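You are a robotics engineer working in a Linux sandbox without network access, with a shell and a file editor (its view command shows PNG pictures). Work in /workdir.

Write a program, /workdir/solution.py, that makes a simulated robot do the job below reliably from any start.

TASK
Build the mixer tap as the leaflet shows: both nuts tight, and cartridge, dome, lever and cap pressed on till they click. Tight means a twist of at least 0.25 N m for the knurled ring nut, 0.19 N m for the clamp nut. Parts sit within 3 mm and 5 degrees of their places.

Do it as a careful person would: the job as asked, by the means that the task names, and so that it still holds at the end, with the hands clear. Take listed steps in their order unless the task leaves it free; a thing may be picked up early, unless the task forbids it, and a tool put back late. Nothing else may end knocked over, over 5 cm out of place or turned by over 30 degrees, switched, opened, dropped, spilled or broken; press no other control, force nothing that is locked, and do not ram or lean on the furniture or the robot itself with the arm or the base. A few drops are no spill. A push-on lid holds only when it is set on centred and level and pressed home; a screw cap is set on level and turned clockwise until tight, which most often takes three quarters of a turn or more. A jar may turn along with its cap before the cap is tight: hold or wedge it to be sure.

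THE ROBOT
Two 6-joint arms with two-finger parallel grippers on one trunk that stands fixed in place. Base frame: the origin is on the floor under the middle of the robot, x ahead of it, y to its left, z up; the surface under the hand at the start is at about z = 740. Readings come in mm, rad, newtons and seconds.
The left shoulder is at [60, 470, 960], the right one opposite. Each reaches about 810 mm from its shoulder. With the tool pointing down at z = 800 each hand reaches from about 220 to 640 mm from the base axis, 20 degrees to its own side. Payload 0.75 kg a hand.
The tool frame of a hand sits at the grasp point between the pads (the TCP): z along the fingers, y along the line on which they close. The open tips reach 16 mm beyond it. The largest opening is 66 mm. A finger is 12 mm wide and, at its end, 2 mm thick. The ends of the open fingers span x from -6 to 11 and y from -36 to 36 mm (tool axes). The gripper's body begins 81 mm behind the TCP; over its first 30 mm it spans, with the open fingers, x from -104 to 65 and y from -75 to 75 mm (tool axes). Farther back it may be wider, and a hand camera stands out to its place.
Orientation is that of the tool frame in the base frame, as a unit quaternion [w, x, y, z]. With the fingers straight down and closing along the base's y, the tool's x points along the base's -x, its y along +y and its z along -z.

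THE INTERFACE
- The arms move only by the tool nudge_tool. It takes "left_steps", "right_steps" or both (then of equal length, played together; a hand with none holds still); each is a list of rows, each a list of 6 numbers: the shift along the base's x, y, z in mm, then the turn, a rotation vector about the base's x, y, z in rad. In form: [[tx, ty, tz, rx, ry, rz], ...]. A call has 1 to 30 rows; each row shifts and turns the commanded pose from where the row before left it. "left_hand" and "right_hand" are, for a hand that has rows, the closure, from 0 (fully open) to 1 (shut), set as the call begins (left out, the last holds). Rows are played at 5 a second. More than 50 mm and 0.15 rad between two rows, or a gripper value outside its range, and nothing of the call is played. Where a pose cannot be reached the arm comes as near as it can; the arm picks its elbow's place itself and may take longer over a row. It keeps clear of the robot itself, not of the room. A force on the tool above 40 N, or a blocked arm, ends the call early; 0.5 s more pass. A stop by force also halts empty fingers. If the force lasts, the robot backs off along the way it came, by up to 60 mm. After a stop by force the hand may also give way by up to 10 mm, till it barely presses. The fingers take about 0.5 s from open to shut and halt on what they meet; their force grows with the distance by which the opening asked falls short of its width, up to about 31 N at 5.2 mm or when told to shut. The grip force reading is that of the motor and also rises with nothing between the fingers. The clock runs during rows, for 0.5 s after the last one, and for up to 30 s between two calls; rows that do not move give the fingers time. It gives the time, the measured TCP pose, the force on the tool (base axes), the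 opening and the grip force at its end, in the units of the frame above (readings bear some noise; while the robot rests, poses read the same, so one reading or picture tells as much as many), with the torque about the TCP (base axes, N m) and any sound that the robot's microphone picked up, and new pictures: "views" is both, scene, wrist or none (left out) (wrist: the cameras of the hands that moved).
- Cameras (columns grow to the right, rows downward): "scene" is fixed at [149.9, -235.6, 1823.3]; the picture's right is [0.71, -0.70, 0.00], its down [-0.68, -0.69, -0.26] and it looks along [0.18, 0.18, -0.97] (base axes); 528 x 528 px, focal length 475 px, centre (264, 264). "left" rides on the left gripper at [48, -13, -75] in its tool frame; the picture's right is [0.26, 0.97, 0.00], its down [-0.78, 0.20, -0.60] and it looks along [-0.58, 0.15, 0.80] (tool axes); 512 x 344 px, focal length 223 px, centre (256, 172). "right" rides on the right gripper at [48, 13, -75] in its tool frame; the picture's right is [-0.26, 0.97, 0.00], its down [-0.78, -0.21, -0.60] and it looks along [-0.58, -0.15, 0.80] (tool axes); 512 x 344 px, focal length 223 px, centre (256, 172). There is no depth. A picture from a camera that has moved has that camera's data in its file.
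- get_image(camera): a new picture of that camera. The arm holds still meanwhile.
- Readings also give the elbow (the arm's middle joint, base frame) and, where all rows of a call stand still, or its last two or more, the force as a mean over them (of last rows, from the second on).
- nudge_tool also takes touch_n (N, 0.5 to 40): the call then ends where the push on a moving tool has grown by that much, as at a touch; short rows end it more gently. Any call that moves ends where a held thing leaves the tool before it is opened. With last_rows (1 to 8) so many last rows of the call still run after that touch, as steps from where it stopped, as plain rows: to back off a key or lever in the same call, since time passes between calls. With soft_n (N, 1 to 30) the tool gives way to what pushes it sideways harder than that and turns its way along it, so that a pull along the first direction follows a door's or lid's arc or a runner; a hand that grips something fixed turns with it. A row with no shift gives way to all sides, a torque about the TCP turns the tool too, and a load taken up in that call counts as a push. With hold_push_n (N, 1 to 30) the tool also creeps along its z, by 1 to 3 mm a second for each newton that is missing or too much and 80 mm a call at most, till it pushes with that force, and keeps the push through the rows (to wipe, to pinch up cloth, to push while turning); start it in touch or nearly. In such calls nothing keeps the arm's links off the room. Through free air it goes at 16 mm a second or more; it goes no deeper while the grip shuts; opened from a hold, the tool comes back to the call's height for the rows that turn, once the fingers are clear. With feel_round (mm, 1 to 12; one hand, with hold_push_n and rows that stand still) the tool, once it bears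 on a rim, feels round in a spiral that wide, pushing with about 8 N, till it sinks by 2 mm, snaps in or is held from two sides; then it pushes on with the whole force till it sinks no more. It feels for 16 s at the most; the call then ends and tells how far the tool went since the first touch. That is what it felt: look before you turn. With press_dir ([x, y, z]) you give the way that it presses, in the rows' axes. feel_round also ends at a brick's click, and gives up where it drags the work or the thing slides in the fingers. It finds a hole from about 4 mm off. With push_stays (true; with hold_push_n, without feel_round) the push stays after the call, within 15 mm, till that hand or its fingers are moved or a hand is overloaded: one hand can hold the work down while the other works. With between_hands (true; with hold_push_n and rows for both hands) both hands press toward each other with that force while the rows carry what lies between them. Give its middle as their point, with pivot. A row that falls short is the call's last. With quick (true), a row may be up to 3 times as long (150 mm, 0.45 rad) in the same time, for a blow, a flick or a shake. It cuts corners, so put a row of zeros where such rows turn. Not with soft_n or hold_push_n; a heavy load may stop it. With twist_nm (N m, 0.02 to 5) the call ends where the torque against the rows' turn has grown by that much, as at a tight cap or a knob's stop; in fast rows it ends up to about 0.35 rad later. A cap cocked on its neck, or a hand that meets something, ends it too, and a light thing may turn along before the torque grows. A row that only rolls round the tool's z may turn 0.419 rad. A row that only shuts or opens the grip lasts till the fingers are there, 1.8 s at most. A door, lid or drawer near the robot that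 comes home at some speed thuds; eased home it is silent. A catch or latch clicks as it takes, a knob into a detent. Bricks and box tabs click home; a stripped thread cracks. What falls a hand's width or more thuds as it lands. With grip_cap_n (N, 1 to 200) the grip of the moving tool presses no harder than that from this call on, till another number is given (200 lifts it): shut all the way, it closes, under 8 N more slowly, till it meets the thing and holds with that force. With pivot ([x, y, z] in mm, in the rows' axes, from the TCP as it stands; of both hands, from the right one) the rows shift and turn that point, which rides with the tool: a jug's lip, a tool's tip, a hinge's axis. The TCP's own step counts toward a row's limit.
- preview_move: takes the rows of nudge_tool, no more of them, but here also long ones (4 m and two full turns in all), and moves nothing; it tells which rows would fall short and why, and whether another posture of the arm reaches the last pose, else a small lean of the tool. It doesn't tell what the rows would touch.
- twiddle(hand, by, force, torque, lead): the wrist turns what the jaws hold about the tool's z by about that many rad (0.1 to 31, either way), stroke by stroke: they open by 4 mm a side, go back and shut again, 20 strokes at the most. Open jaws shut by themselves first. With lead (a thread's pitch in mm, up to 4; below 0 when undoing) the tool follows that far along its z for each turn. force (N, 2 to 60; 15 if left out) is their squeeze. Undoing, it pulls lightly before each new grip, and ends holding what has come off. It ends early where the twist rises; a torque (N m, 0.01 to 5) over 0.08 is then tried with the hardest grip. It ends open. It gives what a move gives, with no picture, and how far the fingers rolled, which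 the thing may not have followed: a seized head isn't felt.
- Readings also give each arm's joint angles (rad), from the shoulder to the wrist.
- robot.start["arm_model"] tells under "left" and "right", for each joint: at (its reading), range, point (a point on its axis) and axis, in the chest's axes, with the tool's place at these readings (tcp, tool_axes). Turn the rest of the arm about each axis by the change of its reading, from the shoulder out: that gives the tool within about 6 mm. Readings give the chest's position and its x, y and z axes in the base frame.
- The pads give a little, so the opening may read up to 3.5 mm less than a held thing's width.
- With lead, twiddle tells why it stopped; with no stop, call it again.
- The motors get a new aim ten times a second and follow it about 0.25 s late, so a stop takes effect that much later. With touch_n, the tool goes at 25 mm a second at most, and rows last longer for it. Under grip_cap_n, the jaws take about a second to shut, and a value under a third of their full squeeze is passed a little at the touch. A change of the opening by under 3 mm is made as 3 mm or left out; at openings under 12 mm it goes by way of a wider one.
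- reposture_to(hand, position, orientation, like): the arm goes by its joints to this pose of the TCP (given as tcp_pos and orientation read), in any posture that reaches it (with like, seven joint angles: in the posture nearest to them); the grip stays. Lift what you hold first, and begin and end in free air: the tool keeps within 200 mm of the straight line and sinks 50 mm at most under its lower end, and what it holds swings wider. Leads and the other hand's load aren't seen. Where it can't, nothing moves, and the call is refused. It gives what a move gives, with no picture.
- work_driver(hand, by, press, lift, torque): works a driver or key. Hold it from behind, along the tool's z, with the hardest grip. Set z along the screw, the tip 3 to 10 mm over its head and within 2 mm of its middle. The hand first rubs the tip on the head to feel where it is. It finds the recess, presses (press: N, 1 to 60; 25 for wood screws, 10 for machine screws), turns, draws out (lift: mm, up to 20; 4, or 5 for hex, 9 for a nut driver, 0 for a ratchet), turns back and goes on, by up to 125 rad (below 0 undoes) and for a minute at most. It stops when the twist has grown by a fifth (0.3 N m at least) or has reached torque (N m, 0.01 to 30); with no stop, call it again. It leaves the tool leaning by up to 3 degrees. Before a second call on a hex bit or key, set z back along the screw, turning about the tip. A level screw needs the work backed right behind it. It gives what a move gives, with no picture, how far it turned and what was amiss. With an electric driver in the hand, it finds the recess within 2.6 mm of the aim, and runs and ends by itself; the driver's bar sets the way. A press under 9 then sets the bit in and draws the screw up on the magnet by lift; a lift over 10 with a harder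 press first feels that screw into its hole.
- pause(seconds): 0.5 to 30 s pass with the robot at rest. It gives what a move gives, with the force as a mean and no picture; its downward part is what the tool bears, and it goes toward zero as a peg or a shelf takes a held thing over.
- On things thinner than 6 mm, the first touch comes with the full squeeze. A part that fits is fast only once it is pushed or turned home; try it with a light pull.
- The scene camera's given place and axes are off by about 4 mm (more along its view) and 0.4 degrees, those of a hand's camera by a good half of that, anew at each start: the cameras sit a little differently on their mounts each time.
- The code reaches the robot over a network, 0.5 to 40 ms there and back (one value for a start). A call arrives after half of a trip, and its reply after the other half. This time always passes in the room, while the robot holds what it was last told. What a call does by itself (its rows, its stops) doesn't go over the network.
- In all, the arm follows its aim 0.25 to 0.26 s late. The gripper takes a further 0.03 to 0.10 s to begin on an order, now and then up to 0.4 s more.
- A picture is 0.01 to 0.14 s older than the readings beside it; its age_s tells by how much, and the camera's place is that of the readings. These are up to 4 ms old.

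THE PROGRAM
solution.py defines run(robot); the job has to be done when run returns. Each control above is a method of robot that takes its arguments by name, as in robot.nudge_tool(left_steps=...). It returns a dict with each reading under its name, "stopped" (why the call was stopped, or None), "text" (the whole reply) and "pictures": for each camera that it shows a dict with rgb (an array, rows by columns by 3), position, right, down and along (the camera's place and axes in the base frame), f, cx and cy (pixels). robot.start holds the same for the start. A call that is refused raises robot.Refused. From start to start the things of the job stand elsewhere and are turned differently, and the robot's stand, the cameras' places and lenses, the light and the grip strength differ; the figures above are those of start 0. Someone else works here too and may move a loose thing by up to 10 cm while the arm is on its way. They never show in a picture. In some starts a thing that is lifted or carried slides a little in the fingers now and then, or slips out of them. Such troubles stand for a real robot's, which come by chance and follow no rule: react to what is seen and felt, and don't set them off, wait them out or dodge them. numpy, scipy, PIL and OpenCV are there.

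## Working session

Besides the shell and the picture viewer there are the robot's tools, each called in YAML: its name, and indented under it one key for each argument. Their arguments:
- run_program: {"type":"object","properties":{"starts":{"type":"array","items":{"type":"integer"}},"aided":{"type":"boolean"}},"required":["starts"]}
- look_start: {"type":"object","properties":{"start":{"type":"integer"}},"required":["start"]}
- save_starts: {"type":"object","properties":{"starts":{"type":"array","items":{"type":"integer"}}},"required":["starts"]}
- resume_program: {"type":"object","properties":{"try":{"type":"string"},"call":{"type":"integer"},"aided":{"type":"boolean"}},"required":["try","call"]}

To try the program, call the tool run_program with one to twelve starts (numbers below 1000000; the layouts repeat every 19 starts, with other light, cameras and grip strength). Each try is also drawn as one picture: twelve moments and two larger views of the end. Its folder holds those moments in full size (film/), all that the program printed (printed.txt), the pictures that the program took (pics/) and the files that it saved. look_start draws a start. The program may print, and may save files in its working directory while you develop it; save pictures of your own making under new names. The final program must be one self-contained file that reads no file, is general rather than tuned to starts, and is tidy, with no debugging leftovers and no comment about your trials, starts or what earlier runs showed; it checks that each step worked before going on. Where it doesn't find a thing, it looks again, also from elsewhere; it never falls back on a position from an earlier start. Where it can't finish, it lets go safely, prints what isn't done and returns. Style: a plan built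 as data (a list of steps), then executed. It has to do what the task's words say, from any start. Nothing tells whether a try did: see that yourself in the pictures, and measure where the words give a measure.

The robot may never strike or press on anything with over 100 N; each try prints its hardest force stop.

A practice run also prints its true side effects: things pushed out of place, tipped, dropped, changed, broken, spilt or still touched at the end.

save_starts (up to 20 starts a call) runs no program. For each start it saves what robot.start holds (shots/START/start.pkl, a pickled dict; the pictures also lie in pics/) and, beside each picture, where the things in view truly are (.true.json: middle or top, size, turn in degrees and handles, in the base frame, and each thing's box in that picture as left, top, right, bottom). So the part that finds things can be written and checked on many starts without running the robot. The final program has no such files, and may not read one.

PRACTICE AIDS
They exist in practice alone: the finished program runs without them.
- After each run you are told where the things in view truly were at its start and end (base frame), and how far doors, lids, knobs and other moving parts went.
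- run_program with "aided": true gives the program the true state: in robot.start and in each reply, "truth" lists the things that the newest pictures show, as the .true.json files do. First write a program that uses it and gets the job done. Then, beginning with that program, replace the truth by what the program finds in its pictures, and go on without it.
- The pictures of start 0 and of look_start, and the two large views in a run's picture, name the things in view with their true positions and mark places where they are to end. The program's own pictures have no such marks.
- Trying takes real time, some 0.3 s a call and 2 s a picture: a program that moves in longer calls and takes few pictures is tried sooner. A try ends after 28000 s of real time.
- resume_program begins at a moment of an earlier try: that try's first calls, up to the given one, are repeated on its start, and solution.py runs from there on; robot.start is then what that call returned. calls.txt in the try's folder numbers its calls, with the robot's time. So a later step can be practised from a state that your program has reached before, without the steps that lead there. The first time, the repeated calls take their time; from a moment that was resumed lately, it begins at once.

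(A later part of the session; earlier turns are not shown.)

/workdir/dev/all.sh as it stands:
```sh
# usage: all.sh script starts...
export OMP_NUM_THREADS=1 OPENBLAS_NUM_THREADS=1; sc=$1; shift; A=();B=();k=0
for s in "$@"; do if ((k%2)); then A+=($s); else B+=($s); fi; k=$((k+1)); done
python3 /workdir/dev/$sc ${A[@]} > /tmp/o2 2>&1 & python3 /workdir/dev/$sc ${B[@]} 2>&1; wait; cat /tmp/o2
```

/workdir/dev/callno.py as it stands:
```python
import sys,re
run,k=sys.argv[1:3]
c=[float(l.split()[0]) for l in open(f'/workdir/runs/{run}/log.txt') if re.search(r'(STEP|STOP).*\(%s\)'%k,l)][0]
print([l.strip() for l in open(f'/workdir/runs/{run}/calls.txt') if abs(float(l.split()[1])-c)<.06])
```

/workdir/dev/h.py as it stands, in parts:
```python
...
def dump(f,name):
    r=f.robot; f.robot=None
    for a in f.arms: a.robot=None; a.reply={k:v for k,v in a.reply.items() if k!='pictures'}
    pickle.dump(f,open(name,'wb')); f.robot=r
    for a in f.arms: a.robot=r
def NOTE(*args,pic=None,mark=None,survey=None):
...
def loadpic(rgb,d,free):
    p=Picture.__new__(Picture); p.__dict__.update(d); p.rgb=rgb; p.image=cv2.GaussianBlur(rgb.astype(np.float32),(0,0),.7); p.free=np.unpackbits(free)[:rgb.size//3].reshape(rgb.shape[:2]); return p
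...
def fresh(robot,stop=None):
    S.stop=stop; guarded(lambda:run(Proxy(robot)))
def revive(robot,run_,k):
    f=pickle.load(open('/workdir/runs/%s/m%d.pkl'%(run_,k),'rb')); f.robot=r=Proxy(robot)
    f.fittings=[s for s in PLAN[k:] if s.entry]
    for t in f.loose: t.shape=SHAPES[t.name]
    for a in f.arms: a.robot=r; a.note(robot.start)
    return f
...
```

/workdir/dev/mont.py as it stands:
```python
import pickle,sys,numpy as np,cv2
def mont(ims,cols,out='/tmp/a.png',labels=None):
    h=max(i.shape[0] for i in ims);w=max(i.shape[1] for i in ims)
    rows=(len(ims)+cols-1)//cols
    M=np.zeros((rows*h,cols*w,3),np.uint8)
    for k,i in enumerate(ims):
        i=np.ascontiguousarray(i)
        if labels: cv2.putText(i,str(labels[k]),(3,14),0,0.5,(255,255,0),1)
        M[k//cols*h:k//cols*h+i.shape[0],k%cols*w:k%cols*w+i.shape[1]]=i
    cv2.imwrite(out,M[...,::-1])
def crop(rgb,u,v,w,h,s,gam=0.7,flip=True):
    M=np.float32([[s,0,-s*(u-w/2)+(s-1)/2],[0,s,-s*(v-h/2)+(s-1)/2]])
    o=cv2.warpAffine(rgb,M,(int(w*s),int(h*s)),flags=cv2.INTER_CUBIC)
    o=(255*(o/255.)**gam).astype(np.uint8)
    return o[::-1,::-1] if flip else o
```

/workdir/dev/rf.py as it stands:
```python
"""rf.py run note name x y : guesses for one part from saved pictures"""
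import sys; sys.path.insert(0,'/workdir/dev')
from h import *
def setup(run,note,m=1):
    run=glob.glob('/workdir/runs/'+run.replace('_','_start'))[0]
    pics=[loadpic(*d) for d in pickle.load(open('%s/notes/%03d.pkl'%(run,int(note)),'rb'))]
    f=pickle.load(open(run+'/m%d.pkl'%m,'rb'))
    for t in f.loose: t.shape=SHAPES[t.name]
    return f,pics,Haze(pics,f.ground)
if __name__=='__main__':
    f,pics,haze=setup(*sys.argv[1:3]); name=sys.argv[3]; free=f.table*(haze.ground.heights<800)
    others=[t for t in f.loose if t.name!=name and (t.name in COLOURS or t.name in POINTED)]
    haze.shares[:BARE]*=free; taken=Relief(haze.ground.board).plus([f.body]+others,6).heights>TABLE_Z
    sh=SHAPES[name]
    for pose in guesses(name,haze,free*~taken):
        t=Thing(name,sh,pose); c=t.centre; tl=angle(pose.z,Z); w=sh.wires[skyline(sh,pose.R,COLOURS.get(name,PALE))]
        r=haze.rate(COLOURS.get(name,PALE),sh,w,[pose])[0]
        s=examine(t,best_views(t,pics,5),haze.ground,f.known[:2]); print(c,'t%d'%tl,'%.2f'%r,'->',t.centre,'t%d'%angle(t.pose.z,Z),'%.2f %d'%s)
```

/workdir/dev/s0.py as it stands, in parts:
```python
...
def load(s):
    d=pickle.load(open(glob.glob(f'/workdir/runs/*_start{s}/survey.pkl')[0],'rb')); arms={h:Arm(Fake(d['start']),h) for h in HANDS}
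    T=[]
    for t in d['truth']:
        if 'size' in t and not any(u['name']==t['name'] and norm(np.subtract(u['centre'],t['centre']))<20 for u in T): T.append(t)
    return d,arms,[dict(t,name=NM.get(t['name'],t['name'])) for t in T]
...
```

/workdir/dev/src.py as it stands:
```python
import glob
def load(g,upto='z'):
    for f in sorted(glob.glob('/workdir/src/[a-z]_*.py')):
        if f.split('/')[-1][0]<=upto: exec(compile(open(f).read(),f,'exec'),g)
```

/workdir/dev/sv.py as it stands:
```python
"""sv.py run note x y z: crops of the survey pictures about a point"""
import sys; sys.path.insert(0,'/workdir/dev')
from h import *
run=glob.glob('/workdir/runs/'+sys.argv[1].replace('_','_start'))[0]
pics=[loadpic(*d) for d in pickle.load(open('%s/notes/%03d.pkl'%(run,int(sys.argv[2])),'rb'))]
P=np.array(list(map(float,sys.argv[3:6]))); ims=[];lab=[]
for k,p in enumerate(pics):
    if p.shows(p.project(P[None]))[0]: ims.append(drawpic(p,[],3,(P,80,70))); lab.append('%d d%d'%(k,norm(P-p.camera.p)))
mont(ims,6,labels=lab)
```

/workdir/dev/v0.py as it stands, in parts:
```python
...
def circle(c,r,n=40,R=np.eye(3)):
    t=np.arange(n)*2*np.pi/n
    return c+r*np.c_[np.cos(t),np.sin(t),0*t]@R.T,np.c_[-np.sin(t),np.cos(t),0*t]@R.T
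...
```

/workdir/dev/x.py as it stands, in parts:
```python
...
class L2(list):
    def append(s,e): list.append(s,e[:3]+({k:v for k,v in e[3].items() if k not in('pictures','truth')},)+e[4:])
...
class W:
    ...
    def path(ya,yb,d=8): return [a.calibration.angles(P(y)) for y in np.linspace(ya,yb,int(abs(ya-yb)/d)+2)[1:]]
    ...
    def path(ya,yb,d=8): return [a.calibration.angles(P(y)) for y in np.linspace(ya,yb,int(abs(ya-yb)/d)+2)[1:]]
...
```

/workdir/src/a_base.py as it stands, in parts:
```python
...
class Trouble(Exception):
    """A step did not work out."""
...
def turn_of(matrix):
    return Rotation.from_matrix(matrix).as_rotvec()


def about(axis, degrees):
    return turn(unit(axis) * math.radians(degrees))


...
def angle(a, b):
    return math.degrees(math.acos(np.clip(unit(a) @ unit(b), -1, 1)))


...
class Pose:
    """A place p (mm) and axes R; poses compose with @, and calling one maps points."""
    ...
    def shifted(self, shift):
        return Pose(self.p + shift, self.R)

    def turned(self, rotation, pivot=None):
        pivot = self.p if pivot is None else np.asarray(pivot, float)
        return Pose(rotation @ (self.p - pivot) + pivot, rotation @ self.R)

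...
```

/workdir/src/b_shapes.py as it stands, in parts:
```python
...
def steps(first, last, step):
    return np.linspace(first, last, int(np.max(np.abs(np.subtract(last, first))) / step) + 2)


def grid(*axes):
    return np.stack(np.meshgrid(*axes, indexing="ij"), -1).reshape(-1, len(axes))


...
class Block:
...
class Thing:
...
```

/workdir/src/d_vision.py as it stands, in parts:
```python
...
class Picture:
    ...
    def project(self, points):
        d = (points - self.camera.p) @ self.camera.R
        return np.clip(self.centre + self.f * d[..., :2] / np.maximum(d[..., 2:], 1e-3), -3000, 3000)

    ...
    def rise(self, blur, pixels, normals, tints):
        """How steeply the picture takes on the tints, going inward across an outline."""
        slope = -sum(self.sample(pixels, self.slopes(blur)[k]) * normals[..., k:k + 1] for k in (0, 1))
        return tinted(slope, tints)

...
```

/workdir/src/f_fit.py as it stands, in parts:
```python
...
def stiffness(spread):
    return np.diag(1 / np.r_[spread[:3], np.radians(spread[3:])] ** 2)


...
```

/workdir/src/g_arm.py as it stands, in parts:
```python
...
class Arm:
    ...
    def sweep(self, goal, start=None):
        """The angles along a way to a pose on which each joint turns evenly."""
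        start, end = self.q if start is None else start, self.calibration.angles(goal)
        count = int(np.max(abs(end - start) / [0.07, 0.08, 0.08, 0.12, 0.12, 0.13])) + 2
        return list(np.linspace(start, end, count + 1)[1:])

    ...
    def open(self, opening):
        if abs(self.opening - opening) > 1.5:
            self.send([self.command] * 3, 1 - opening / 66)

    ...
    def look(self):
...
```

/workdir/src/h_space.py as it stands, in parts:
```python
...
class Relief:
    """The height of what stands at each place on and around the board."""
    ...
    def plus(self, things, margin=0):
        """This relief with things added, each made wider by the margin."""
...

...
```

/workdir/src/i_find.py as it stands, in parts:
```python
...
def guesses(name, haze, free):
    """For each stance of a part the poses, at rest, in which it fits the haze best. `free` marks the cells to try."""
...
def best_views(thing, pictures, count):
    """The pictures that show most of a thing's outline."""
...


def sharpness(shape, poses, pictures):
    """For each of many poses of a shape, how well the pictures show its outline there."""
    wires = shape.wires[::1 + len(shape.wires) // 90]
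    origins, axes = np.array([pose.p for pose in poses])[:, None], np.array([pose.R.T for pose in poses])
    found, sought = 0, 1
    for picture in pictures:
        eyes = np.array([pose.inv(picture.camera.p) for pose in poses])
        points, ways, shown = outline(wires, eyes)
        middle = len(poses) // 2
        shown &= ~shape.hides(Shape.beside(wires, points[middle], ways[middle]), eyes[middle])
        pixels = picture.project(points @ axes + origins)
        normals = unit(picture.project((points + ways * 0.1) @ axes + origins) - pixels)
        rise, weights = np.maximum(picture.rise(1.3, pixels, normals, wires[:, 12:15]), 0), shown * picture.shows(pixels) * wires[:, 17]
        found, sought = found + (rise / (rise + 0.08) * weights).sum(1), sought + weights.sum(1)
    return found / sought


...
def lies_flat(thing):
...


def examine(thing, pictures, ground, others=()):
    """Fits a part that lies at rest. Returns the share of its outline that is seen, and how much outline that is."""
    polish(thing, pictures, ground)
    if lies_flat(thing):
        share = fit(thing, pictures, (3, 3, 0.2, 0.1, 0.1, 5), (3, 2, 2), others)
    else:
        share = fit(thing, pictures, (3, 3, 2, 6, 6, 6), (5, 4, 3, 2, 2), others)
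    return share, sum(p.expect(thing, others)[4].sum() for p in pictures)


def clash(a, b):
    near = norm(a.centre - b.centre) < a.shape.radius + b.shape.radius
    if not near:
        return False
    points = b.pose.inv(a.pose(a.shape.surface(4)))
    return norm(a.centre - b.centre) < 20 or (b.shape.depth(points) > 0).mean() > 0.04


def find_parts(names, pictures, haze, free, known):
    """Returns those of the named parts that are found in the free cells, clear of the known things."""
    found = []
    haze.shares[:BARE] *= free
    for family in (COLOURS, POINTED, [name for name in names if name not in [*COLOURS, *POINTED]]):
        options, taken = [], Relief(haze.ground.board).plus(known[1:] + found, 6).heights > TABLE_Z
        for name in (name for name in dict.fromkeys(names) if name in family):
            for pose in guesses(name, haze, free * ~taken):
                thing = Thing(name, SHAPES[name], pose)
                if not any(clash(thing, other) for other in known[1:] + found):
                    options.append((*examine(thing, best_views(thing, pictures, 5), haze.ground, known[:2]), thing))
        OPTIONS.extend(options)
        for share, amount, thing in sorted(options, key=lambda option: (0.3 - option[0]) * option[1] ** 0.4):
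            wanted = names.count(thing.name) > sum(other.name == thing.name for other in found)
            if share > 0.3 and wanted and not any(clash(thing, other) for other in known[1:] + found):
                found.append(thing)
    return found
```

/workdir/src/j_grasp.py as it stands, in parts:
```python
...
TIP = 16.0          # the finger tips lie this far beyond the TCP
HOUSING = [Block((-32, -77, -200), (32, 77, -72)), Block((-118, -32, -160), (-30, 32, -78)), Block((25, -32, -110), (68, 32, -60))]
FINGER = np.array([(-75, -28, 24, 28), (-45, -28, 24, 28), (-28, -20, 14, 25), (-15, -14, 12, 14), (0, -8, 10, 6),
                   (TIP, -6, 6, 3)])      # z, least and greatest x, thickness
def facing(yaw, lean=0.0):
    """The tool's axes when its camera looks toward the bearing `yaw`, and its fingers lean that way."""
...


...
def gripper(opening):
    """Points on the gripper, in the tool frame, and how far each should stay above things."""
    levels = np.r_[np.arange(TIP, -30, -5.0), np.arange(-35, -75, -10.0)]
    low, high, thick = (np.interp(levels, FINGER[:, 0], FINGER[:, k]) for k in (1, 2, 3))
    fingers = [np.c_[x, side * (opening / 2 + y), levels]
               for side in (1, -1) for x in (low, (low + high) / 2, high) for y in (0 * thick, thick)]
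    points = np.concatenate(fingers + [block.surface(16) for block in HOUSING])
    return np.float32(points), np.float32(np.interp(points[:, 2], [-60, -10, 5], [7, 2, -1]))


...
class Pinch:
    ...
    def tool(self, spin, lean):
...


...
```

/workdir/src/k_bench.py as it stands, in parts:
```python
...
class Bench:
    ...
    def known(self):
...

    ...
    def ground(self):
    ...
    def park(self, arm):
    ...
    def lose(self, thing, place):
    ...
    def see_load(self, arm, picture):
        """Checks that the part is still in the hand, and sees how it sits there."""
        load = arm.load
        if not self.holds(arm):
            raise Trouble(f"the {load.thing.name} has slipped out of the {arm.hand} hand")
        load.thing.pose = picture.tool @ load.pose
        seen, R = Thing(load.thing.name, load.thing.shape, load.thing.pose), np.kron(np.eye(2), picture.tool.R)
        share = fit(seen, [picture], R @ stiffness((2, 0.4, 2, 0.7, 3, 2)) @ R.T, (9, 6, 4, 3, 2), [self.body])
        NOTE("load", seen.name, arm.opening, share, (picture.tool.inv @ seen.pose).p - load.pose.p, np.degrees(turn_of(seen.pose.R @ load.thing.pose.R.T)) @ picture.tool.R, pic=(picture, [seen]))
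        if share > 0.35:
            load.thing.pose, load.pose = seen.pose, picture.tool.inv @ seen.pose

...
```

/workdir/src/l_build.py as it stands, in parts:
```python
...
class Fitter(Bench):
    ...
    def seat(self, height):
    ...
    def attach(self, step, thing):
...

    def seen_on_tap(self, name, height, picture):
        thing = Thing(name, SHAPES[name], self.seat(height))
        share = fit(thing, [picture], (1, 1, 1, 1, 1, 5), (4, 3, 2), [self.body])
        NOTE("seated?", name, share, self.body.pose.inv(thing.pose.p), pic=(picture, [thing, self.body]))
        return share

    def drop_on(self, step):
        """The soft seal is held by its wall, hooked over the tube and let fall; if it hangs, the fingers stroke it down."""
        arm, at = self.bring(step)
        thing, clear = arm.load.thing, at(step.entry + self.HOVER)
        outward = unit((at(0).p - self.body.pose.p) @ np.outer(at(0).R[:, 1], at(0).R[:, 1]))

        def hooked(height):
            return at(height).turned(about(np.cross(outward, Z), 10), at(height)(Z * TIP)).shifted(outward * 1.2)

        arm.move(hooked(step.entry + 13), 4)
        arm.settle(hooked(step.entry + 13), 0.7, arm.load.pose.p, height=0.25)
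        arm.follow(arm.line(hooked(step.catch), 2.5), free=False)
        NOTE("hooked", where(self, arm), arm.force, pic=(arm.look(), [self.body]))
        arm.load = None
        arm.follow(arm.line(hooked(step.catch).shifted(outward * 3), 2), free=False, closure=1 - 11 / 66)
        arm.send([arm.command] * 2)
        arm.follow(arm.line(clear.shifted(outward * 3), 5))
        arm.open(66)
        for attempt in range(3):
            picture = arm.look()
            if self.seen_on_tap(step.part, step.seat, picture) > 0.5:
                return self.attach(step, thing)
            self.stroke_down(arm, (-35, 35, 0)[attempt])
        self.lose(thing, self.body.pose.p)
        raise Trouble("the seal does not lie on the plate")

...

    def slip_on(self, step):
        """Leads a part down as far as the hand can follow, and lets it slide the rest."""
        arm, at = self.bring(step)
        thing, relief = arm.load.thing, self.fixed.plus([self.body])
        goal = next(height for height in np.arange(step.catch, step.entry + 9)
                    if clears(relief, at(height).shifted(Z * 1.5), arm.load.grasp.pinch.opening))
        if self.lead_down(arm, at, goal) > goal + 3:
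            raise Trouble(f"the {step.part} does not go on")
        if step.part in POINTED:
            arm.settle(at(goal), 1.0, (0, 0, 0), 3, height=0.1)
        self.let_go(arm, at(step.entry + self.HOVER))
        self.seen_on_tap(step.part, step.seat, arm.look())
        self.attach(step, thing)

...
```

```bash
cd /workdir; cat > solution.py <<'EOF'
import sys; sys.path.insert(0,'/workdir/dev')
from h import *
def run(robot):
    f=revive(robot,'031_start31',1); L,R=f.arms; ims=[]
    f.park(R); f.park(L)
    for yaw in (0,-90,-45):
        L.go(L.sweep(Pose([330,90,960],facing(yaw))))
        Rr=facing(90,54); cam=np.array([330,-140,1045.])
        R.go(R.sweep(Pose(cam-Rr@[48,13,-75],Rr)))
        p=R.look(); pickle.dump((p.rgb,{k:v for k,v in p.__dict__.items() if k not in('rgb','image','free')},np.packbits(p.free),L.pose),open('g%d.pkl'%yaw,'wb'))
EOF
python3 dev/callno.py 031_start31 1
```

```text
['46 89.2 s nudge_tool']
```

resume_program:
  try: "031_start31"
  call: 46

```text
start 31: the program ran to its end; ended at 111 s after 10 calls; force stops 0; side effects: none; picture: runs/032_start31/film.png
truly, at the start (base frame, mm): base seal middle [366.0, 26.0, 765.0], turned -90.0 degrees; base ring middle [466.0, 26.0, 762.0], turned -90.0 degrees; slide ring middle [366.0, 111.0, 766.0], turned -90.0 degrees; swivel spout middle [478.0, -300.0, 787.0], turned 0.0 degrees; slide ring middle [466.0, 111.0, 766.0], turned -90.0 degrees; limiter ring middle [322.0, -157.0, 760.0], turned 12.0 degrees; knurled ring nut middle [381.0, 223.0, 762.0], turned 35.0 degrees; tap cartridge middle [324.0, -92.0, 773.0], turned 84.0 degrees; clamp nut middle [499.0, 184.0, 766.0], turned 157.0 degrees; dome cover middle [411.0, -289.0, 772.0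], turned -90.0 degrees; mixer lever middle [348.0, -333.0, 769.0], turned 0.0 degrees; lever cap middle [411.0, -369.0, 761.0], turned -90.0 degrees; tap body middle [441.0, -99.0, 820.0], turned -90.0 degrees; tap parts board middle [416.0, -99.0, 760.0], turned -90.0 degrees
truly, at the end (base frame, mm): base seal middle [366.0, 26.0, 765.0], turned -90.0 degrees; base ring middle [466.0, 26.0, 762.0], turned -90.0 degrees; slide ring middle [366.0, 111.0, 766.0], turned -90.0 degrees; swivel spout middle [478.0, -300.0, 787.0], turned 0.0 degrees; slide ring middle [466.0, 111.0, 766.0], turned -90.0 degrees; limiter ring middle [322.0, -157.0, 760.0], turned 12.0 degrees; knurled ring nut middle [381.0, 223.0, 762.0], turned 35.0 degrees; tap cartridge middle [324.0, -92.0, 773.0], turned 84.0 degrees; clamp nut middle [499.0, 184.0, 766.0], turned 157.0 degrees; dome cover middle [411.0, -289.0, 772.0], turned -90.0 degrees; mixer lever middle [348.0, -333.0, 769.0], turned 0.0 degrees; lever cap middle [411.0, -369.0, 761.0], turned -90.0 degrees; tap body middle [441.0, -99.0, 820.0], turned -90.0 degrees; tap parts board middle [416.0, -99.0, 760.0], turned -90.0 degrees; leaflet middle [670.0, -122.0, 873.0], turned -84.0 degrees
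truly, parts that move: brown mailer left inner wall turns from 90 (shut) to 0 (open) degrees: 0 at the start, 0 to 0 on the way, 0 at the end; brown mailer left wall top turns from 90 (shut) to 0 (open) degrees: 0 at the start, 0 to 0 on the way, 0 at the end; brown mailer left outer wall turns from 90 (shut) to 0 (open) degrees: -0 at the start, -0 to -0 on the way, -0 at the end
```

```bash
cd /workdir; cat > dev/g0.py <<'EOF'
import sys; sys.path.insert(0,'/workdir/dev')
from h import *
ims=[]
for yaw in (0,-90):
    *d,T=pickle.load(open('/workdir/runs/032_start31/g%d.pkl'%yaw,'rb')); p=loadpic(*d); s=4
    im=np.ascontiguousarray(cv2.resize((255*(p.rgb/255.)**.45).astype(np.uint8),None,fx=s,fy=s,interpolation=cv2.INTER_CUBIC))
    U=lambda P:tuple(np.round((p.project(T(np.array(P,float)))+.5)*s-.5).astype(int))
    ax=X if yaw==0 else Y
    for a in range(-120,121,20):
        for z in range(-160,21,20):
            cv2.circle(im,U(ax*a+Z*z),2 if a and z else 4,(255,0,0) if a and z else (255,255,0),-1)
    u=np.array(U(Z*-70)); ims.append(im[max(0,u[1]-400):u[1]+400,u[0]-500:u[0]+500][::-1,::-1]); print(T.inv(p.camera.p))
mont(ims,2)
EOF
python3 dev/g0.py
```

```text
[  -0.2 -229.5  -87.6]
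[-228.3    0.   -80.5]
```

View /tmp/a.png

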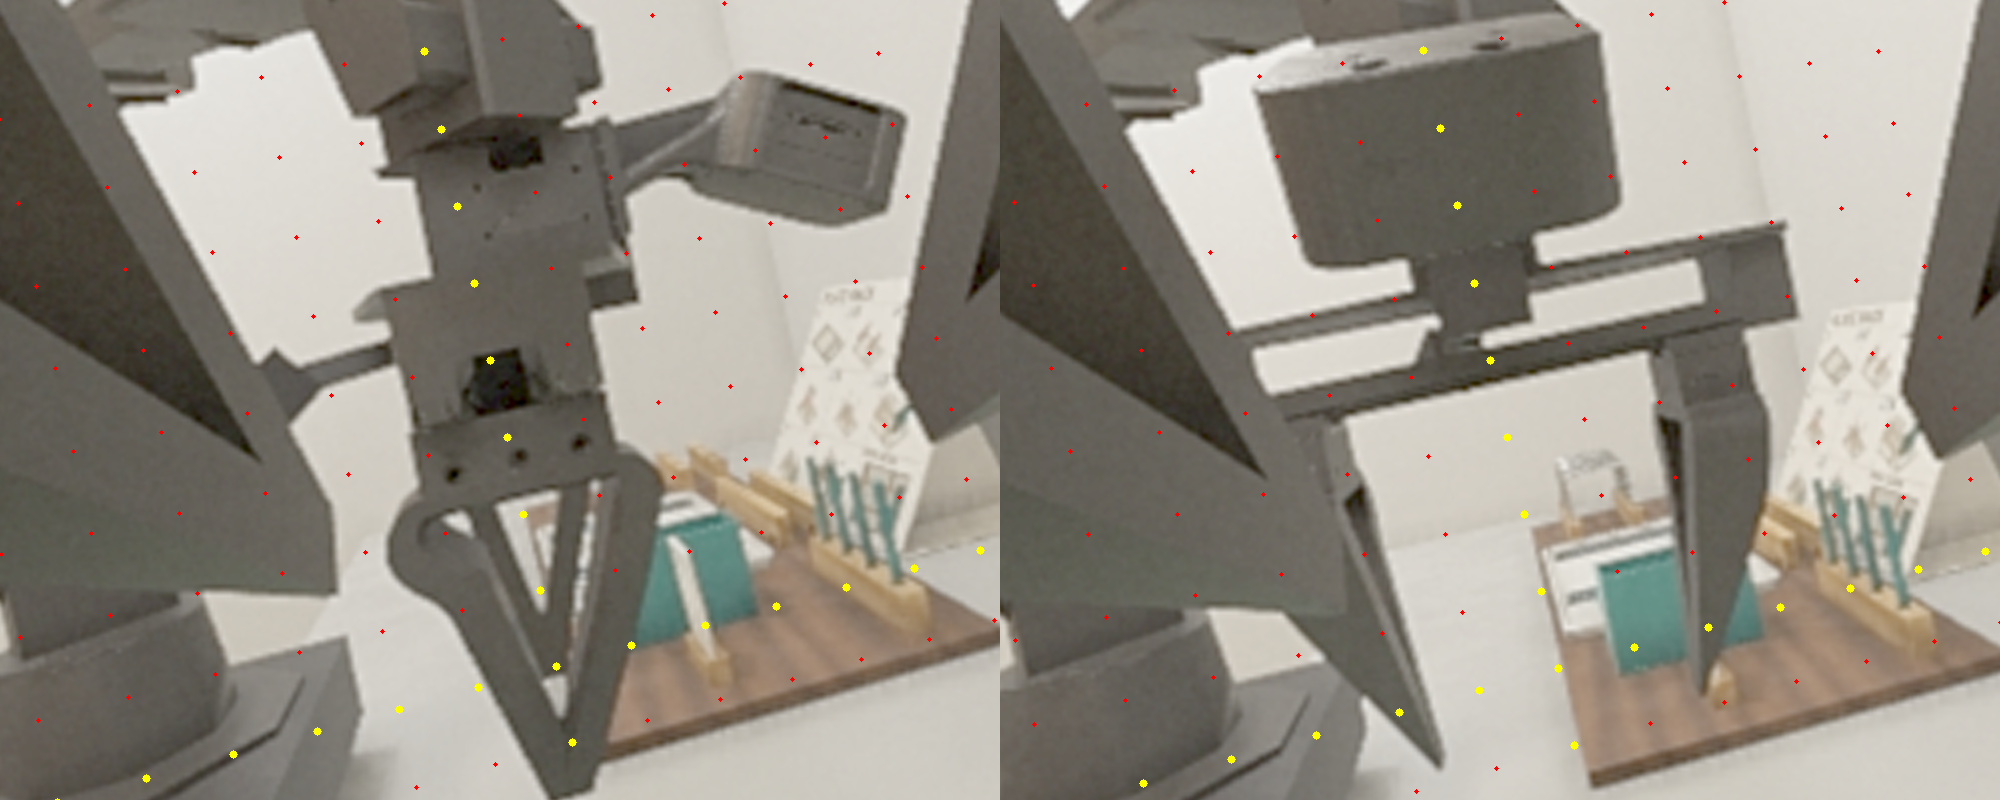

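```bash
cd /workdir; cat > dev/ed.py <<'EOF'
import glob
def sub(f,a,b,n=1):
    f=glob.glob('/workdir/src/%s_*.py'%f)[0]; s=open(f).read(); assert s.count(a)>=1,(f,a); assert n!=1 or s.count(a)==1,('many',f,a); open(f,'w').write(s.replace(a,b))
def between(f,a,b,new):
    """replaces from the start of a up to (not including) b"""
    f=glob.glob('/workdir/src/%s_*.py'%f)[0]; s=open(f).read(); i=s.index(a); j=s.index(b,i+1) if b else len(s); open(f,'w').write(s[:i]+new+s[j:])
EOF
cd dev; python3 - <<'EOF'
from ed import *
between('j','HOUSING =','FINGER =','''HOUSING = [Block((-24, -77, -110), (24, 77, -74)), Block((-36, -32, -200), (32, 32, -100)), Block((-106, -27, -152), (-30, 27, -106)),
           Block((22, -27, -95), (59, 27, -70)), Block((22, -27, -95), (66, 27, -80))]
''')
sub('j','[7, 2, -1]','[5, 2, -1]')
between('i','def find_parts',None,'''def find_parts(names, pictures, haze, free, known):
    """Returns those of the named parts that are found in the free cells, clear of the known things."""
    found = []
    for family in (COLOURS, POINTED, names, names):
        missing = [name for name in dict.fromkeys(names)
                   if name in family and names.count(name) > sum(thing.name == name for thing in found)]
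        taken = Relief(haze.ground.board).plus(known[1:] + found, 4).heights > TABLE_Z
        taken = cv2.drawContours(np.uint8(taken), cv2.findContours(np.uint8(taken), cv2.RETR_EXTERNAL, cv2.CHAIN_APPROX_SIMPLE)[0], -1, 1, -1)
        haze.shares[:BARE] *= free * (1 - taken)
        options = []
        for name in missing:
            for pose in guesses(name, haze, free * (1 - taken)):
                thing = Thing(name, SHAPES[name], pose)
                if not any(clash(thing, other) for other in known[1:] + found):
                    options.append((*examine(thing, best_views(thing, pictures, 5), haze.ground, known[:2]), thing))
        OPTIONS.extend(options)
        for share, amount, thing in sorted(options, key=lambda option: (0.3 - option[0]) * option[1] ** 0.4):
            wanted = names.count(thing.name) > sum(other.name == thing.name for other in found)
            if share > 0.3 and wanted and not any(clash(thing, other) for other in known[1:] + found):
                found.append(thing)
    return found
''')
sub('i','def sharpness(shape, poses, pictures):','def sharpness(shape, poses, pictures, blur=1.3):')
sub('i','picture.rise(1.3, pixels','picture.rise(blur, pixels')
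sub('i','rise / (rise + 0.08)','rise / (rise + 0.1 / blur)')
sub('i','def clash(a, b):','''def fit_in_hand(thing, picture, soft, others):
    """Fits a part between the fingers, where it may have slid or pivoted. Returns the share of its outline that is seen."""
    axes, held = np.kron(np.eye(2), picture.tool.R), picture.tool.inv @ thing.pose
    prior = axes @ stiffness((2, 1, 2, 5, 4, 2) if soft else (2, 0.4, 2, 0.7, 3, 2)) @ axes.T
    share = fit(thing, [picture], prior, (9, 6, 4, 3, 2), others)
    if share < 0.65:
        poses = [picture.tool @ held.turned(about(Y, pitch), Z * 12).shifted([x, 0, z])
                 for pitch, x, z in grid(range(-36, 37, 6), steps(-8, 8, 2.1), steps(-4, 8, 2.1))]
        for k in np.argsort(-sharpness(thing.shape, poses, [picture], 2.5))[:4]:
            other = Thing(thing.name, thing.shape, poses[k])
            better = fit(other, [picture], prior, (6, 4, 3, 2), others)
            if better > share + 0.12:
                thing.pose, share = other.pose, better
    return share


def clash(a, b):''')
between('k','        seen, R = Thing(load.thing.name','        NOTE("load"','''        seen = Thing(load.thing.name, load.thing.shape, load.thing.pose)
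        share = fit_in_hand(seen, picture, load.grasp.pinch.aside > 0, [self.body])
''')
EOF
cat > ih.py <<'EOF'
import sys; sys.path.insert(0,'/workdir/dev')
from h import *
def note(run,n):
    run=glob.glob('/workdir/runs/'+run.replace('_','_start'))[0]; d=pickle.load(open('%s/notes/%03d.pkl'%(run,int(n)),'rb'))
    return loadpic(*d[:3]),[Thing(n,SHAPES[n],p) for n,p in d[3]],d[4]
if __name__=='__main__':
    p,(t,),T=note(*sys.argv[1:3]); old=t.pose; t0=time.time(); s=fit_in_hand(t,p,t.name=='base seal',[]); print(s,time.time()-t0,t.pose.p,angle(t.pose.z,Z),np.degrees(turn_of(t.pose.R@old.R.T))@p.tool.R)
EOF
cd ..; export OMP_NUM_THREADS=1 OPENBLAS_NUM_THREADS=1; python3 dev/ih.py 031_31 12; python3 dev/ih.py 031_31 9; ls /tmp/sv; bash dev/all.sh s3.py $(seq 19 28)
```

```text
0.8787440651989223 0.1325058937072754 [ 439.3 -105.1  903.8] 15.937329706253688 [  5.1 -15.2  -0.7]
0.31977775548617904 0.15137720108032227 [ 348.3 -218.9  777.2] 1.7902064851562833 [-0.   0.2  0.2]
19.pkl
20.pkl
21.pkl
22.pkl
23.pkl
24.pkl
25.pkl
26.pkl
27.pkl
28.pkl
cpu 6.1 38.2 19 spout 2.3/0.43/0.30 |0.74/0.72 |0.56/0.75
cpu 5.3 30.3 21 spout 2.6/0.50/0.38 |0.88/0.75 |0.56/0.79
cpu 5.4 25.6 23 base seal 0.3/0.54/0.23 
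   BAD spout d4.1 tilt 2/0 sh 0.48 near [0.48 0.29] dome 0.6/0.48/0.32 lever 0.7/0.44/0.32 |0.78/0.56 |0.53/0.67
cpu 4.6 24.0 25 
   BAD spout d3.1 tilt 1/0 sh 0.52 near [0.52] |0.81/0.67 |0.65/0.69
cpu 3.7 20.4 27 spout 1.4/0.54/0.32 |0.86/0.71 |0.55/0.83
cpu 5.7 39.2 20 spout 2.5/0.48/0.33 dome 0.3/0.54/0.36 |0.80/0.61 |0.68/0.64
cpu 5.2 31.9 22 spout 2.2/0.53/0.35 |0.81/0.58 |0.60/0.77
cpu 4.4 26.3 24 
   BAD spout d3.1 tilt 90/90 sh 0.47 near [0.47] dome 1.6/0.49/0.30 |0.67/0.58 |0.48/0.76
cpu 3.9 22.4 26 spout 2.4/0.56/0.40 cartridge 0.7/0.51/0.09 
   BAD cap d3.3 tilt 152/180 sh 0.54 near [0.54 0.5 ] |0.64/0.39 |0.54/0.69
cpu 4.0 20.8 28 base seal 0.5/0.51/0.27 spout 2.4/0.53/0.26 dome 0.6/0.54/0.31 |0.64/0.43 |0.64/0.61
```

```bash
cd /workdir/dev; python3 - <<'EOF'
from ed import *
sub('i','''    return share, sum(p.expect''','''    return share - 0.05 * (not lies_flat(thing)), sum(p.expect''')
between('l','        for attempt in range(3):\n            picture = arm.look()','    def slip_on','''        seen = self.find_on_tap(step, arm.look())
        if seen is None:
            self.lose(thing, self.body.pose.p)
            raise Trouble("the seal has fallen off the tap")
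        self.attach(step, thing)

''')
between('l','    def seen_on_tap','    def drop_on','''    def seen_on_tap(self, name, height, picture):
        thing = Thing(name, SHAPES[name], self.seat(height))
        share = fit(thing, [picture], (1, 1, 1, 1, 1, 5), (4, 3, 2), [self.body])
        NOTE("seated?", name, share, self.body.pose.inv(thing.pose.p), pic=(picture, [thing, self.body]))
        return share

    def find_on_tap(self, step, picture):
        """Seeks a round part anywhere along the tap, level or askew. Returns its pose in the body's frame, or None."""
        shape, options = SHAPES[step.part], []
        tilts = [np.eye(3)] + [about(about(Z, yaw) @ X, tilt) for yaw in range(0, 360, 30) for tilt in (14, 28)]
        poses = [self.seat(height) @ Pose(R[:, 2] * [7, 7, 0], R) for height in np.arange(step.seat, step.entry + 9, 2.5) for R in tilts]
        for k in [0, *np.argsort(-sharpness(shape, poses, [picture], 2.0))[:5]]:
            thing = Thing(step.part, shape, poses[k])
            options.append((fit(thing, [picture], (2, 2, 2, 4, 4, 4) if k else (1, 1, 1, 1, 1, 5), (5, 4, 3, 2), [self.body]), thing))
        share, thing = max(options, key=lambda option: option[0])
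        NOTE("on tap?", step.part, share, self.body.pose.inv(thing.pose.p), angle(thing.pose.z, Z), pic=(picture, [thing, self.body]))
        return self.body.pose.inv @ thing.pose if share > 0.5 else None

''')
EOF
cat > ../solution.py <<'EOF'
import sys; sys.path.insert(0,'/workdir/dev')
import h
def run(robot): h.fresh(robot)
EOF
```

```text
(no output)
```

run_program:
  starts: [31,32,34]
  aided: true

```text
start 31: the program ran to its end; ended at 668 s after 325 calls; force stops 0; side effects: none; picture: runs/033_start31/film.png
truly, at the start (base frame, mm): base seal middle [366.0, 26.0, 765.0], turned -90.0 degrees; base ring middle [466.0, 26.0, 762.0], turned -90.0 degrees; slide ring middle [366.0, 111.0, 766.0], turned -90.0 degrees; swivel spout middle [478.0, -300.0, 787.0], turned 0.0 degrees; slide ring middle [466.0, 111.0, 766.0], turned -90.0 degrees; limiter ring middle [322.0, -157.0, 760.0], turned 12.0 degrees; knurled ring nut middle [381.0, 223.0, 762.0], turned 35.0 degrees; tap cartridge middle [324.0, -92.0, 773.0], turned 84.0 degrees; clamp nut middle [499.0, 184.0, 766.0], turned 157.0 degrees; dome cover middle [411.0, -289.0, 772.0], turned -90.0 degrees; mixer lever middle [348.0, -333.0, 769.0], turned 0.0 degrees; lever cap middle [411.0, -369.0, 761.0], turned -90.0 degrees; tap body middle [441.0, -99.0, 820.0], turned -90.0 degrees; tap parts board middle [416.0, -99.0, 760.0], turned -90.0 degrees
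truly, at the end (base frame, mm): base seal middle [442.0, -99.0, 772.0], turned -115.0 degrees; base ring middle [466.0, 26.0, 762.0], turned -90.0 degrees; slide ring middle [366.0, 111.0, 766.0], turned -90.0 degrees; swivel spout middle [478.0, -300.0, 787.0], turned 0.0 degrees; slide ring middle [466.0, 111.0, 766.0], turned -90.0 degrees; limiter ring middle [322.0, -157.0, 760.0], turned 12.0 degrees; knurled ring nut middle [441.0, -99.0, 867.0], turned -47.0 degrees; tap cartridge middle [265.0, -4.0, 774.0], turned 61.0 degrees; clamp nut middle [499.0, 184.0, 766.0], turned 157.0 degrees; dome cover middle [411.0, -289.0, 772.0], turned -90.0 degrees; mixer lever middle [348.0, -333.0, 769.0], turned 0.0 degrees; lever cap middle [411.0, -369.0, 761.0], turned -90.0 degrees; tap body middle [441.0, -99.0, 820.0], turned -90.0 degrees; tap parts board middle [416.0, -99.0, 760.0], turned -90.0 degrees; cup divider middle [443.0, 534.0, 806.0], turned -90.0 degrees; leaflet middle [670.0, -122.0, 873.0], turned -84.0 degrees
truly, parts that move: brown mailer left inner wall turns from 90 (shut) to 0 (open) degrees: 0 at the start, 0 to 0 on the way, 0 at the end; brown mailer left wall top turns from 90 (shut) to 0 (open) degrees: 0 at the start, 0 to 0 on the way, 0 at the end; brown mailer left outer wall turns from 90 (shut) to 0 (open) degrees: -0 at the start, -0 to -0 on the way, -0 at the end
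fit the base ring: the base ring has slipped out of the right hand
fit the base ring: the base ring is not in sight
fit the base ring: the base ring is not in sight
fit the base ring: the base ring is not in sight
not done: fit the base ring; fit the lower slide ring; make room for the spout; fit the spout; fit the upper slide ring; start the ring nut; tighten the ring nut; press in the cartridge; start the clamp nut; tighten the clamp nut; fit the limiter ring; press on the dome; press on the lever; press on the cap; take the hands away
clock 667 cpu 84 calls 325

start 32: the program ran to its end; ended at 633 s after 301 calls; force stops 0; side effects: none; picture: runs/033_start32/film.png
truly, at the start (base frame, mm): base seal middle [416.0, 76.0, 765.0], turned -90.0 degrees; base ring middle [516.0, 76.0, 762.0], turned -90.0 degrees; slide ring middle [416.0, 161.0, 766.0], turned -90.0 degrees; swivel spout middle [528.0, -250.0, 787.0], turned 0.0 degrees; slide ring middle [516.0, 161.0, 766.0], turned -90.0 degrees; limiter ring middle [461.0, -383.0, 760.0], turned 136.0 degrees; knurled ring nut middle [392.0, 271.0, 762.0], turned 60.0 degrees; tap cartridge middle [363.0, 8.0, 773.0], turned -87.0 degrees; clamp nut middle [497.0, 269.0, 766.0], turned 29.0 degrees; dome cover middle [461.0, -239.0, 772.0], turned -90.0 degrees; mixer lever middle [351.0, -351.0, 769.0], turned -134.0 degrees; lever cap middle [374.0, -77.0, 761.0], turned 76.0 degrees; tap body middle [491.0, -49.0, 820.0], turned -90.0 degrees; tap parts board middle [466.0, -49.0, 760.0], turned -90.0 degrees
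truly, at the end (base frame, mm): base seal middle [492.0, -50.0, 876.0], turned -120.0 degrees; base ring middle [508.0, 72.0, 786.0], turned -15.0 degrees; slide ring middle [416.0, 161.0, 766.0], turned -90.0 degrees; swivel spout middle [528.0, -250.0, 787.0], turned 0.0 degrees; slide ring middle [516.0, 161.0, 766.0], turned -90.0 degrees; limiter ring middle [461.0, -383.0, 760.0], turned 136.0 degrees; knurled ring nut middle [392.0, 271.0, 762.0], turned 60.0 degrees; tap cartridge middle [315.0, 60.0, 774.0], turned -168.0 degrees; clamp nut middle [497.0, 269.0, 766.0], turned 29.0 degrees; dome cover middle [461.0, -239.0, 772.0], turned -90.0 degrees; mixer lever middle [351.0, -351.0, 769.0], turned -134.0 degrees; lever cap middle [374.0, -77.0, 761.0], turned 76.0 degrees; tap body middle [491.0, -49.0, 820.0], turned -90.0 degrees; tap parts board middle [466.0, -49.0, 760.0], turned -90.0 degrees; cup divider middle [493.0, 584.0, 806.0], turned -90.0 degrees; leaflet middle [784.0, -51.0, 873.0], turned -91.0 degrees
truly, parts that move: brown mailer left front ear turns from 90 (shut) to 0 (open) degrees: -0 at the start, -0 to -0 on the way, -0 at the end; brown mailer left inner wall turns from 90 (shut) to 0 (open) degrees: 0 at the start, 0 to 0 on the way, 0 at the end; brown mailer left wall top turns from 90 (shut) to 0 (open) degrees: 0 at the start, 0 to 0 on the way, 0 at the end; brown mailer left outer wall turns from 90 (shut) to 0 (open) degrees: -0 at the start, -0 to -0 on the way, -0 at the end
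fit the base ring: the base ring is not in sight
fit the base ring: the base ring is not in sight
fit the base ring: the base ring is not in sight
fit the base ring: the base ring is not in sight
not done: fit the base ring; fit the lower slide ring; make room for the spout; fit the spout; fit the upper slide ring; start the ring nut; tighten the ring nut; press in the cartridge; start the clamp nut; tighten the clamp nut; fit the limiter ring; press on the dome; press on the lever; press on the cap; take the hands away
clock 632 cpu 94 calls 301

start 34: the program ran to its end; ended at 1196 s after 645 calls; force stops 0; side effects: none; picture: runs/033_start34/film.png
truly, at the start (base frame, mm): base seal middle [416.0, 126.0, 765.0], turned -90.0 degrees; base ring middle [542.0, 351.0, 758.0], turned -10.0 degrees; slide ring middle [416.0, 211.0, 766.0], turned -90.0 degrees; swivel spout middle [528.0, -200.0, 787.0], turned 0.0 degrees; slide ring middle [516.0, 211.0, 766.0], turned -90.0 degrees; limiter ring middle [362.0, -40.0, 760.0], turned -78.0 degrees; knurled ring nut middle [366.0, 289.0, 762.0], turned -92.0 degrees; tap cartridge middle [459.0, -134.0, 773.0], turned 44.0 degrees; clamp nut middle [441.0, 308.0, 766.0], turned 179.0 degrees; dome cover middle [370.0, -116.0, 772.0], turned 59.0 degrees; mixer lever middle [346.0, -269.0, 769.0], turned -59.0 degrees; lever cap middle [441.0, -250.0, 761.0], turned -95.0 degrees; tap body middle [491.0, 1.0, 820.0], turned -90.0 degrees; tap parts board middle [466.0, 1.0, 760.0], turned -90.0 degrees; fudge box middle [496.0, -412.0, 749.0], turned -3.0 degrees; leaflet middle [749.0, -25.0, 873.0], turned -83.0 degrees
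truly, at the end (base frame, mm): base seal middle [481.0, 3.0, 772.0], turned -74.0 degrees; base ring middle [481.0, 3.0, 781.0], turned 101.0 degrees; slide ring middle [480.0, 3.0, 790.0], turned -84.0 degrees; swivel spout middle [396.0, 18.0, 825.0], turned -101.0 degrees; slide ring middle [481.0, 2.0, 853.0], turned -144.0 degrees; limiter ring middle [472.0, -117.0, 760.0], turned -132.0 degrees; knurled ring nut middle [481.0, 3.0, 863.0], turned -160.0 degrees; tap cartridge middle [481.0, 3.0, 888.0], turned -116.0 degrees; clamp nut middle [481.0, 3.0, 883.0], turned 117.0 degrees; dome cover middle [367.0, -113.0, 772.0], turned 58.0 degrees; mixer lever middle [343.0, -265.0, 769.0], turned -59.0 degrees; lever cap middle [438.0, -247.0, 761.0], turned -95.0 degrees; tap body middle [481.0, 3.0, 820.0], turned -98.0 degrees; tap parts board middle [464.0, 4.0, 760.0], turned -90.0 degrees; fudge box middle [496.0, -412.0, 749.0], turned -3.0 degrees; leaflet middle [752.0, -24.0, 873.0], turned -82.0 degrees
truly, parts that move: brown mailer left front ear turns from 90 (shut) to 0 (open) degrees: -0 at the start, -0 to -0 on the way, -0 at the end; brown mailer left inner wall turns from 90 (shut) to 0 (open) degrees: 0 at the start, 0 to 0 on the way, 0 at the end; brown mailer left wall top turns from 90 (shut) to 0 (open) degrees: 0 at the start, 0 to 0 on the way, 0 at the end; brown mailer left outer wall turns from 90 (shut) to 0 (open) degrees: -0 at the start, -0 to -0 on the way, -0 at the end; brown mailer tuck flap turns from 90 (shut) to 0 (open) degrees: -0 at the start, -0 to -0 on the way, -0 at the end; brown mailer left back ear turns from 90 (shut) to 0 (open) degrees: 0 at the start, 0 to 0 on the way, 0 at the end; brown mailer left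 lid wing turns from 90 (shut) to 0 (open) degrees: 0 at the start, 0 to 0 on the way, 0 at the end
tighten the clamp nut: the tap is not where it was
tighten the clamp nut: the tap is not where it was
fit the limiter ring: the limiter ring does not go on
fit the limiter ring: the limiter ring does not go on
fit the limiter ring: the limiter ring does not go on
fit the limiter ring: the limiter ring does not go on
not done: fit the limiter ring; press on the dome; press on the lever; press on the cap; take the hands away
clock 1196 cpu 57 calls 645
```

```bash
cd /workdir; sed -n '/STEP fit the base seal/,$p' runs/033_start31/log.txt | cut -c1-150 | head -32; echo; sed -n '/STEP fit the base seal/,$p' runs/033_start32/log.txt | cut -c1-150| head -24; grep -h "found #" runs/033_start3[12]/log.txt | grep -o "\(base ring\|ring nut\)[^;]*"
```

```text
181.7 STEP fit the base seal (2) cpu 34 calls 82
181.7 pick right base seal (0 0 0) [365.6 24.4 765.4] tilt 0.00 slant 0.00 
195.9 see base seal 0.67 [0.7 -0.0 0.0] [0.0 -0.0 0.0] #8 T[366.0 26.0 765.0] t0 y-90
205.2 at [0.0 0.2 -0.2] [-0.6 -1.5 3.4] 
213.3 load base seal 4.00 0.85 [3.4 -0.2 0.1] [1.8 0.7 -0.0] #9 T[439.0 -101.0 906.0] t0 y-125
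213.3 body 0.74 [0.2 -0.1 -0.0] 0.40 #10 T[441.0 -99.0 820.0] t0 y-90
215.7 over right 2.59 [-0.3 0.2 134.5 0.5 0.4] 
221.3 hooked [-1.3 0.3 118.7 7.1 6.9] [2.8 2.2 3.2] #11 T[441.0 -99.0 820.0] t0 y-90
228.4 on tap? base seal 0.82 [0.8 0.6 105.6] 12.66 #12 T[441.0 -99.0 864.0] t16 y-116
228.4 STEP fit the base ring (3) cpu 35 calls 108
228.4 pick left base ring (0 0 0) [379.7 221.6 761.4] tilt 0.01 slant 0.01 
238.3 see base ring 0.44 [-0.7 0.8 -0.0] [0.0 -0.0 -0.0] #13 T[466.0 26.0 762.0] t0 y-90
244.6 at [0.7 0.3 0.1] [1.7 -0.8 2.8] 
248.1 set down base ring [264.2 91.9 740.0] tilt 0.00 slant 0.00 
252.0 load base ring 54.20 0.52 [1.1 -0.4 -1.7] [-0.8 -1.3 -0.2] #14 T[466.0 26.0 762.0] t0 y-90
256.2 down [1.2 -0.6 1.7] [-5.4 8.8 8.3] 
261.2 see base ring 0.39 [0.6 -0.7 0.0] [-0.0 -0.0 -0.0] #15 T[466.0 26.0 762.0] t0 y-90
261.2 pick right base ring (0 10 0) [266.4 90.3 745.5] tilt 0.00 slant 10.00 
271.0 see base ring 0.45 [1.3 -2.4 0.0] [0.0 -0.0 0.0] #16 T[466.0 26.0 762.0] t0 y-90
282.9 at [-0.4 0.3 0.1] [-2.0 -3.6 1.9] 
291.4 load base ring 54.90 0.25 [-1.6 -0.1 0.5] [-0.1 2.3 0.3] #17 T[466.0 26.0 762.0] t0 y-90
291.4 body 0.55 [-0.1 -0.1 -0.0] 0.56 #18 T[441.0 -99.0 820.0] t0 y-90
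298.6 over right 10.11 [-0.3 -1.0 136.3 -0.2 -0.5] 
300.2 lower 125.26 [-0.8 -1.0 126.0 -0.1 -0.1] [0.5 2.0 2.6] 
301.7 lower 114.98 [1.0 -1.5 114.9 -0.2 -0.2] [-0.3 0.3 2.9] 
303.3 lower 103.91 [0.5 -0.1 105.0 0.0 -0.1] [1.9 1.5 8.9] 
304.8 lower 94.04 [0.9 0.0 104.9 0.4 -0.5] [-6.2 -5.1 16.9] 
310.2 wiggle 9 [0.7 -0.1 104.7 -0.2 -0.1] [0.2 -0.4 14.4] 
315.5 wiggle 12 [0.7 -0.0 103.6 -0.2 0.0] [-1.5 -1.7 13.5] 
320.8 wiggle 15 [1.0 0.4 100.8 0.1 0.2] [4.7 4.5 13.1] 
322.3 lower 89.85 [1.6 0.6 100.3 0.3 -0.5] [-1.8 -2.4 18.5] 
327.6 wiggle 9 [1.3 0.4 100.1 -0.1 -0.3] [6.0 4.3 12.9] 

147.7 STEP fit the base seal (2) cpu 31 calls 65
147.7 pick right base seal (0 20 0) [421.4 66.4 765.4] tilt 0.00 slant 20.00 
154.9 see base seal 0.66 [0.5 0.2 0.0] [0.0 -0.0 0.0] #5 T[416.0 76.0 765.0] t0 y-90
161.3 at [0.4 -0.1 0.8] [0.3 0.2 0.9] 
169.3 load base seal 4.20 0.73 [1.7 -0.8 -1.0] [3.1 -0.7 -0.2] #6 T[489.0 -51.0 903.0] t2 y-126
169.3 body 0.63 [0.1 -0.1 0.0] -0.10 #7 T[491.0 -49.0 820.0] t0 y-90
172.5 over right 19.24 [0.0 -0.0 134.6 -0.1 0.0] 
178.4 hooked [-1.2 0.3 117.6 6.9 7.0] [3.1 2.0 6.2] #8 T[491.0 -49.0 820.0] t0 y-90
185.4 on tap? base seal 0.70 [1.5 -0.3 116.8] 22.77 #9 T[492.0 -50.0 876.0] t23 y-121
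185.4 STEP fit the base ring (3) cpu 32 calls 87
185.4 pick left base ring (0 35 0) [521.1 66.3 761.4] tilt 0.01 slant 34.99 
197.0 see base ring 0.71 [-0.6 0.9 0.0] [-0.0 0.0 0.0] #10 T[516.0 76.0 762.0] t0 y-90
205.0 at [0.0 -0.6 -0.5] [-8.1 4.4 2.4] 
208.4 set down base ring [510.8 57.0 785.5] tilt 90.00 slant 55.00 
218.0 load base ring 57.00 0.26 [0.3 -0.3 1.7] [-0.0 -0.2 0.3] #11 T[508.0 72.0 810.0] t90 y-15
221.2 down [3.6 0.1 1.2] [-1.2 1.4 0.5] 
226.9 see base ring 0.17 [-2.9 -1.2 -0.0] [-0.0 0.0 -0.6] #12 T[508.0 72.0 786.0] t90 y-15
246.4 searched base ring False () #13 
330.4 searched base ring True () #14 
330.4 TROUBLE the base ring is not in sight 
428.4 searched base ring True () #15 
428.4 TROUBLE the base ring is not in sight 
522.0 searched base ring True () #16 
522.0 TROUBLE the base ring is not in sight 
base ring [379.7 221.6 761.4] t0 0.71
ring nut [466.0 24.5 762.1] t0 0.46
base ring [521.1 66.3 761.4] t0 0.78
ring nut [398.5 261.6 761.9] t0 0.73
```

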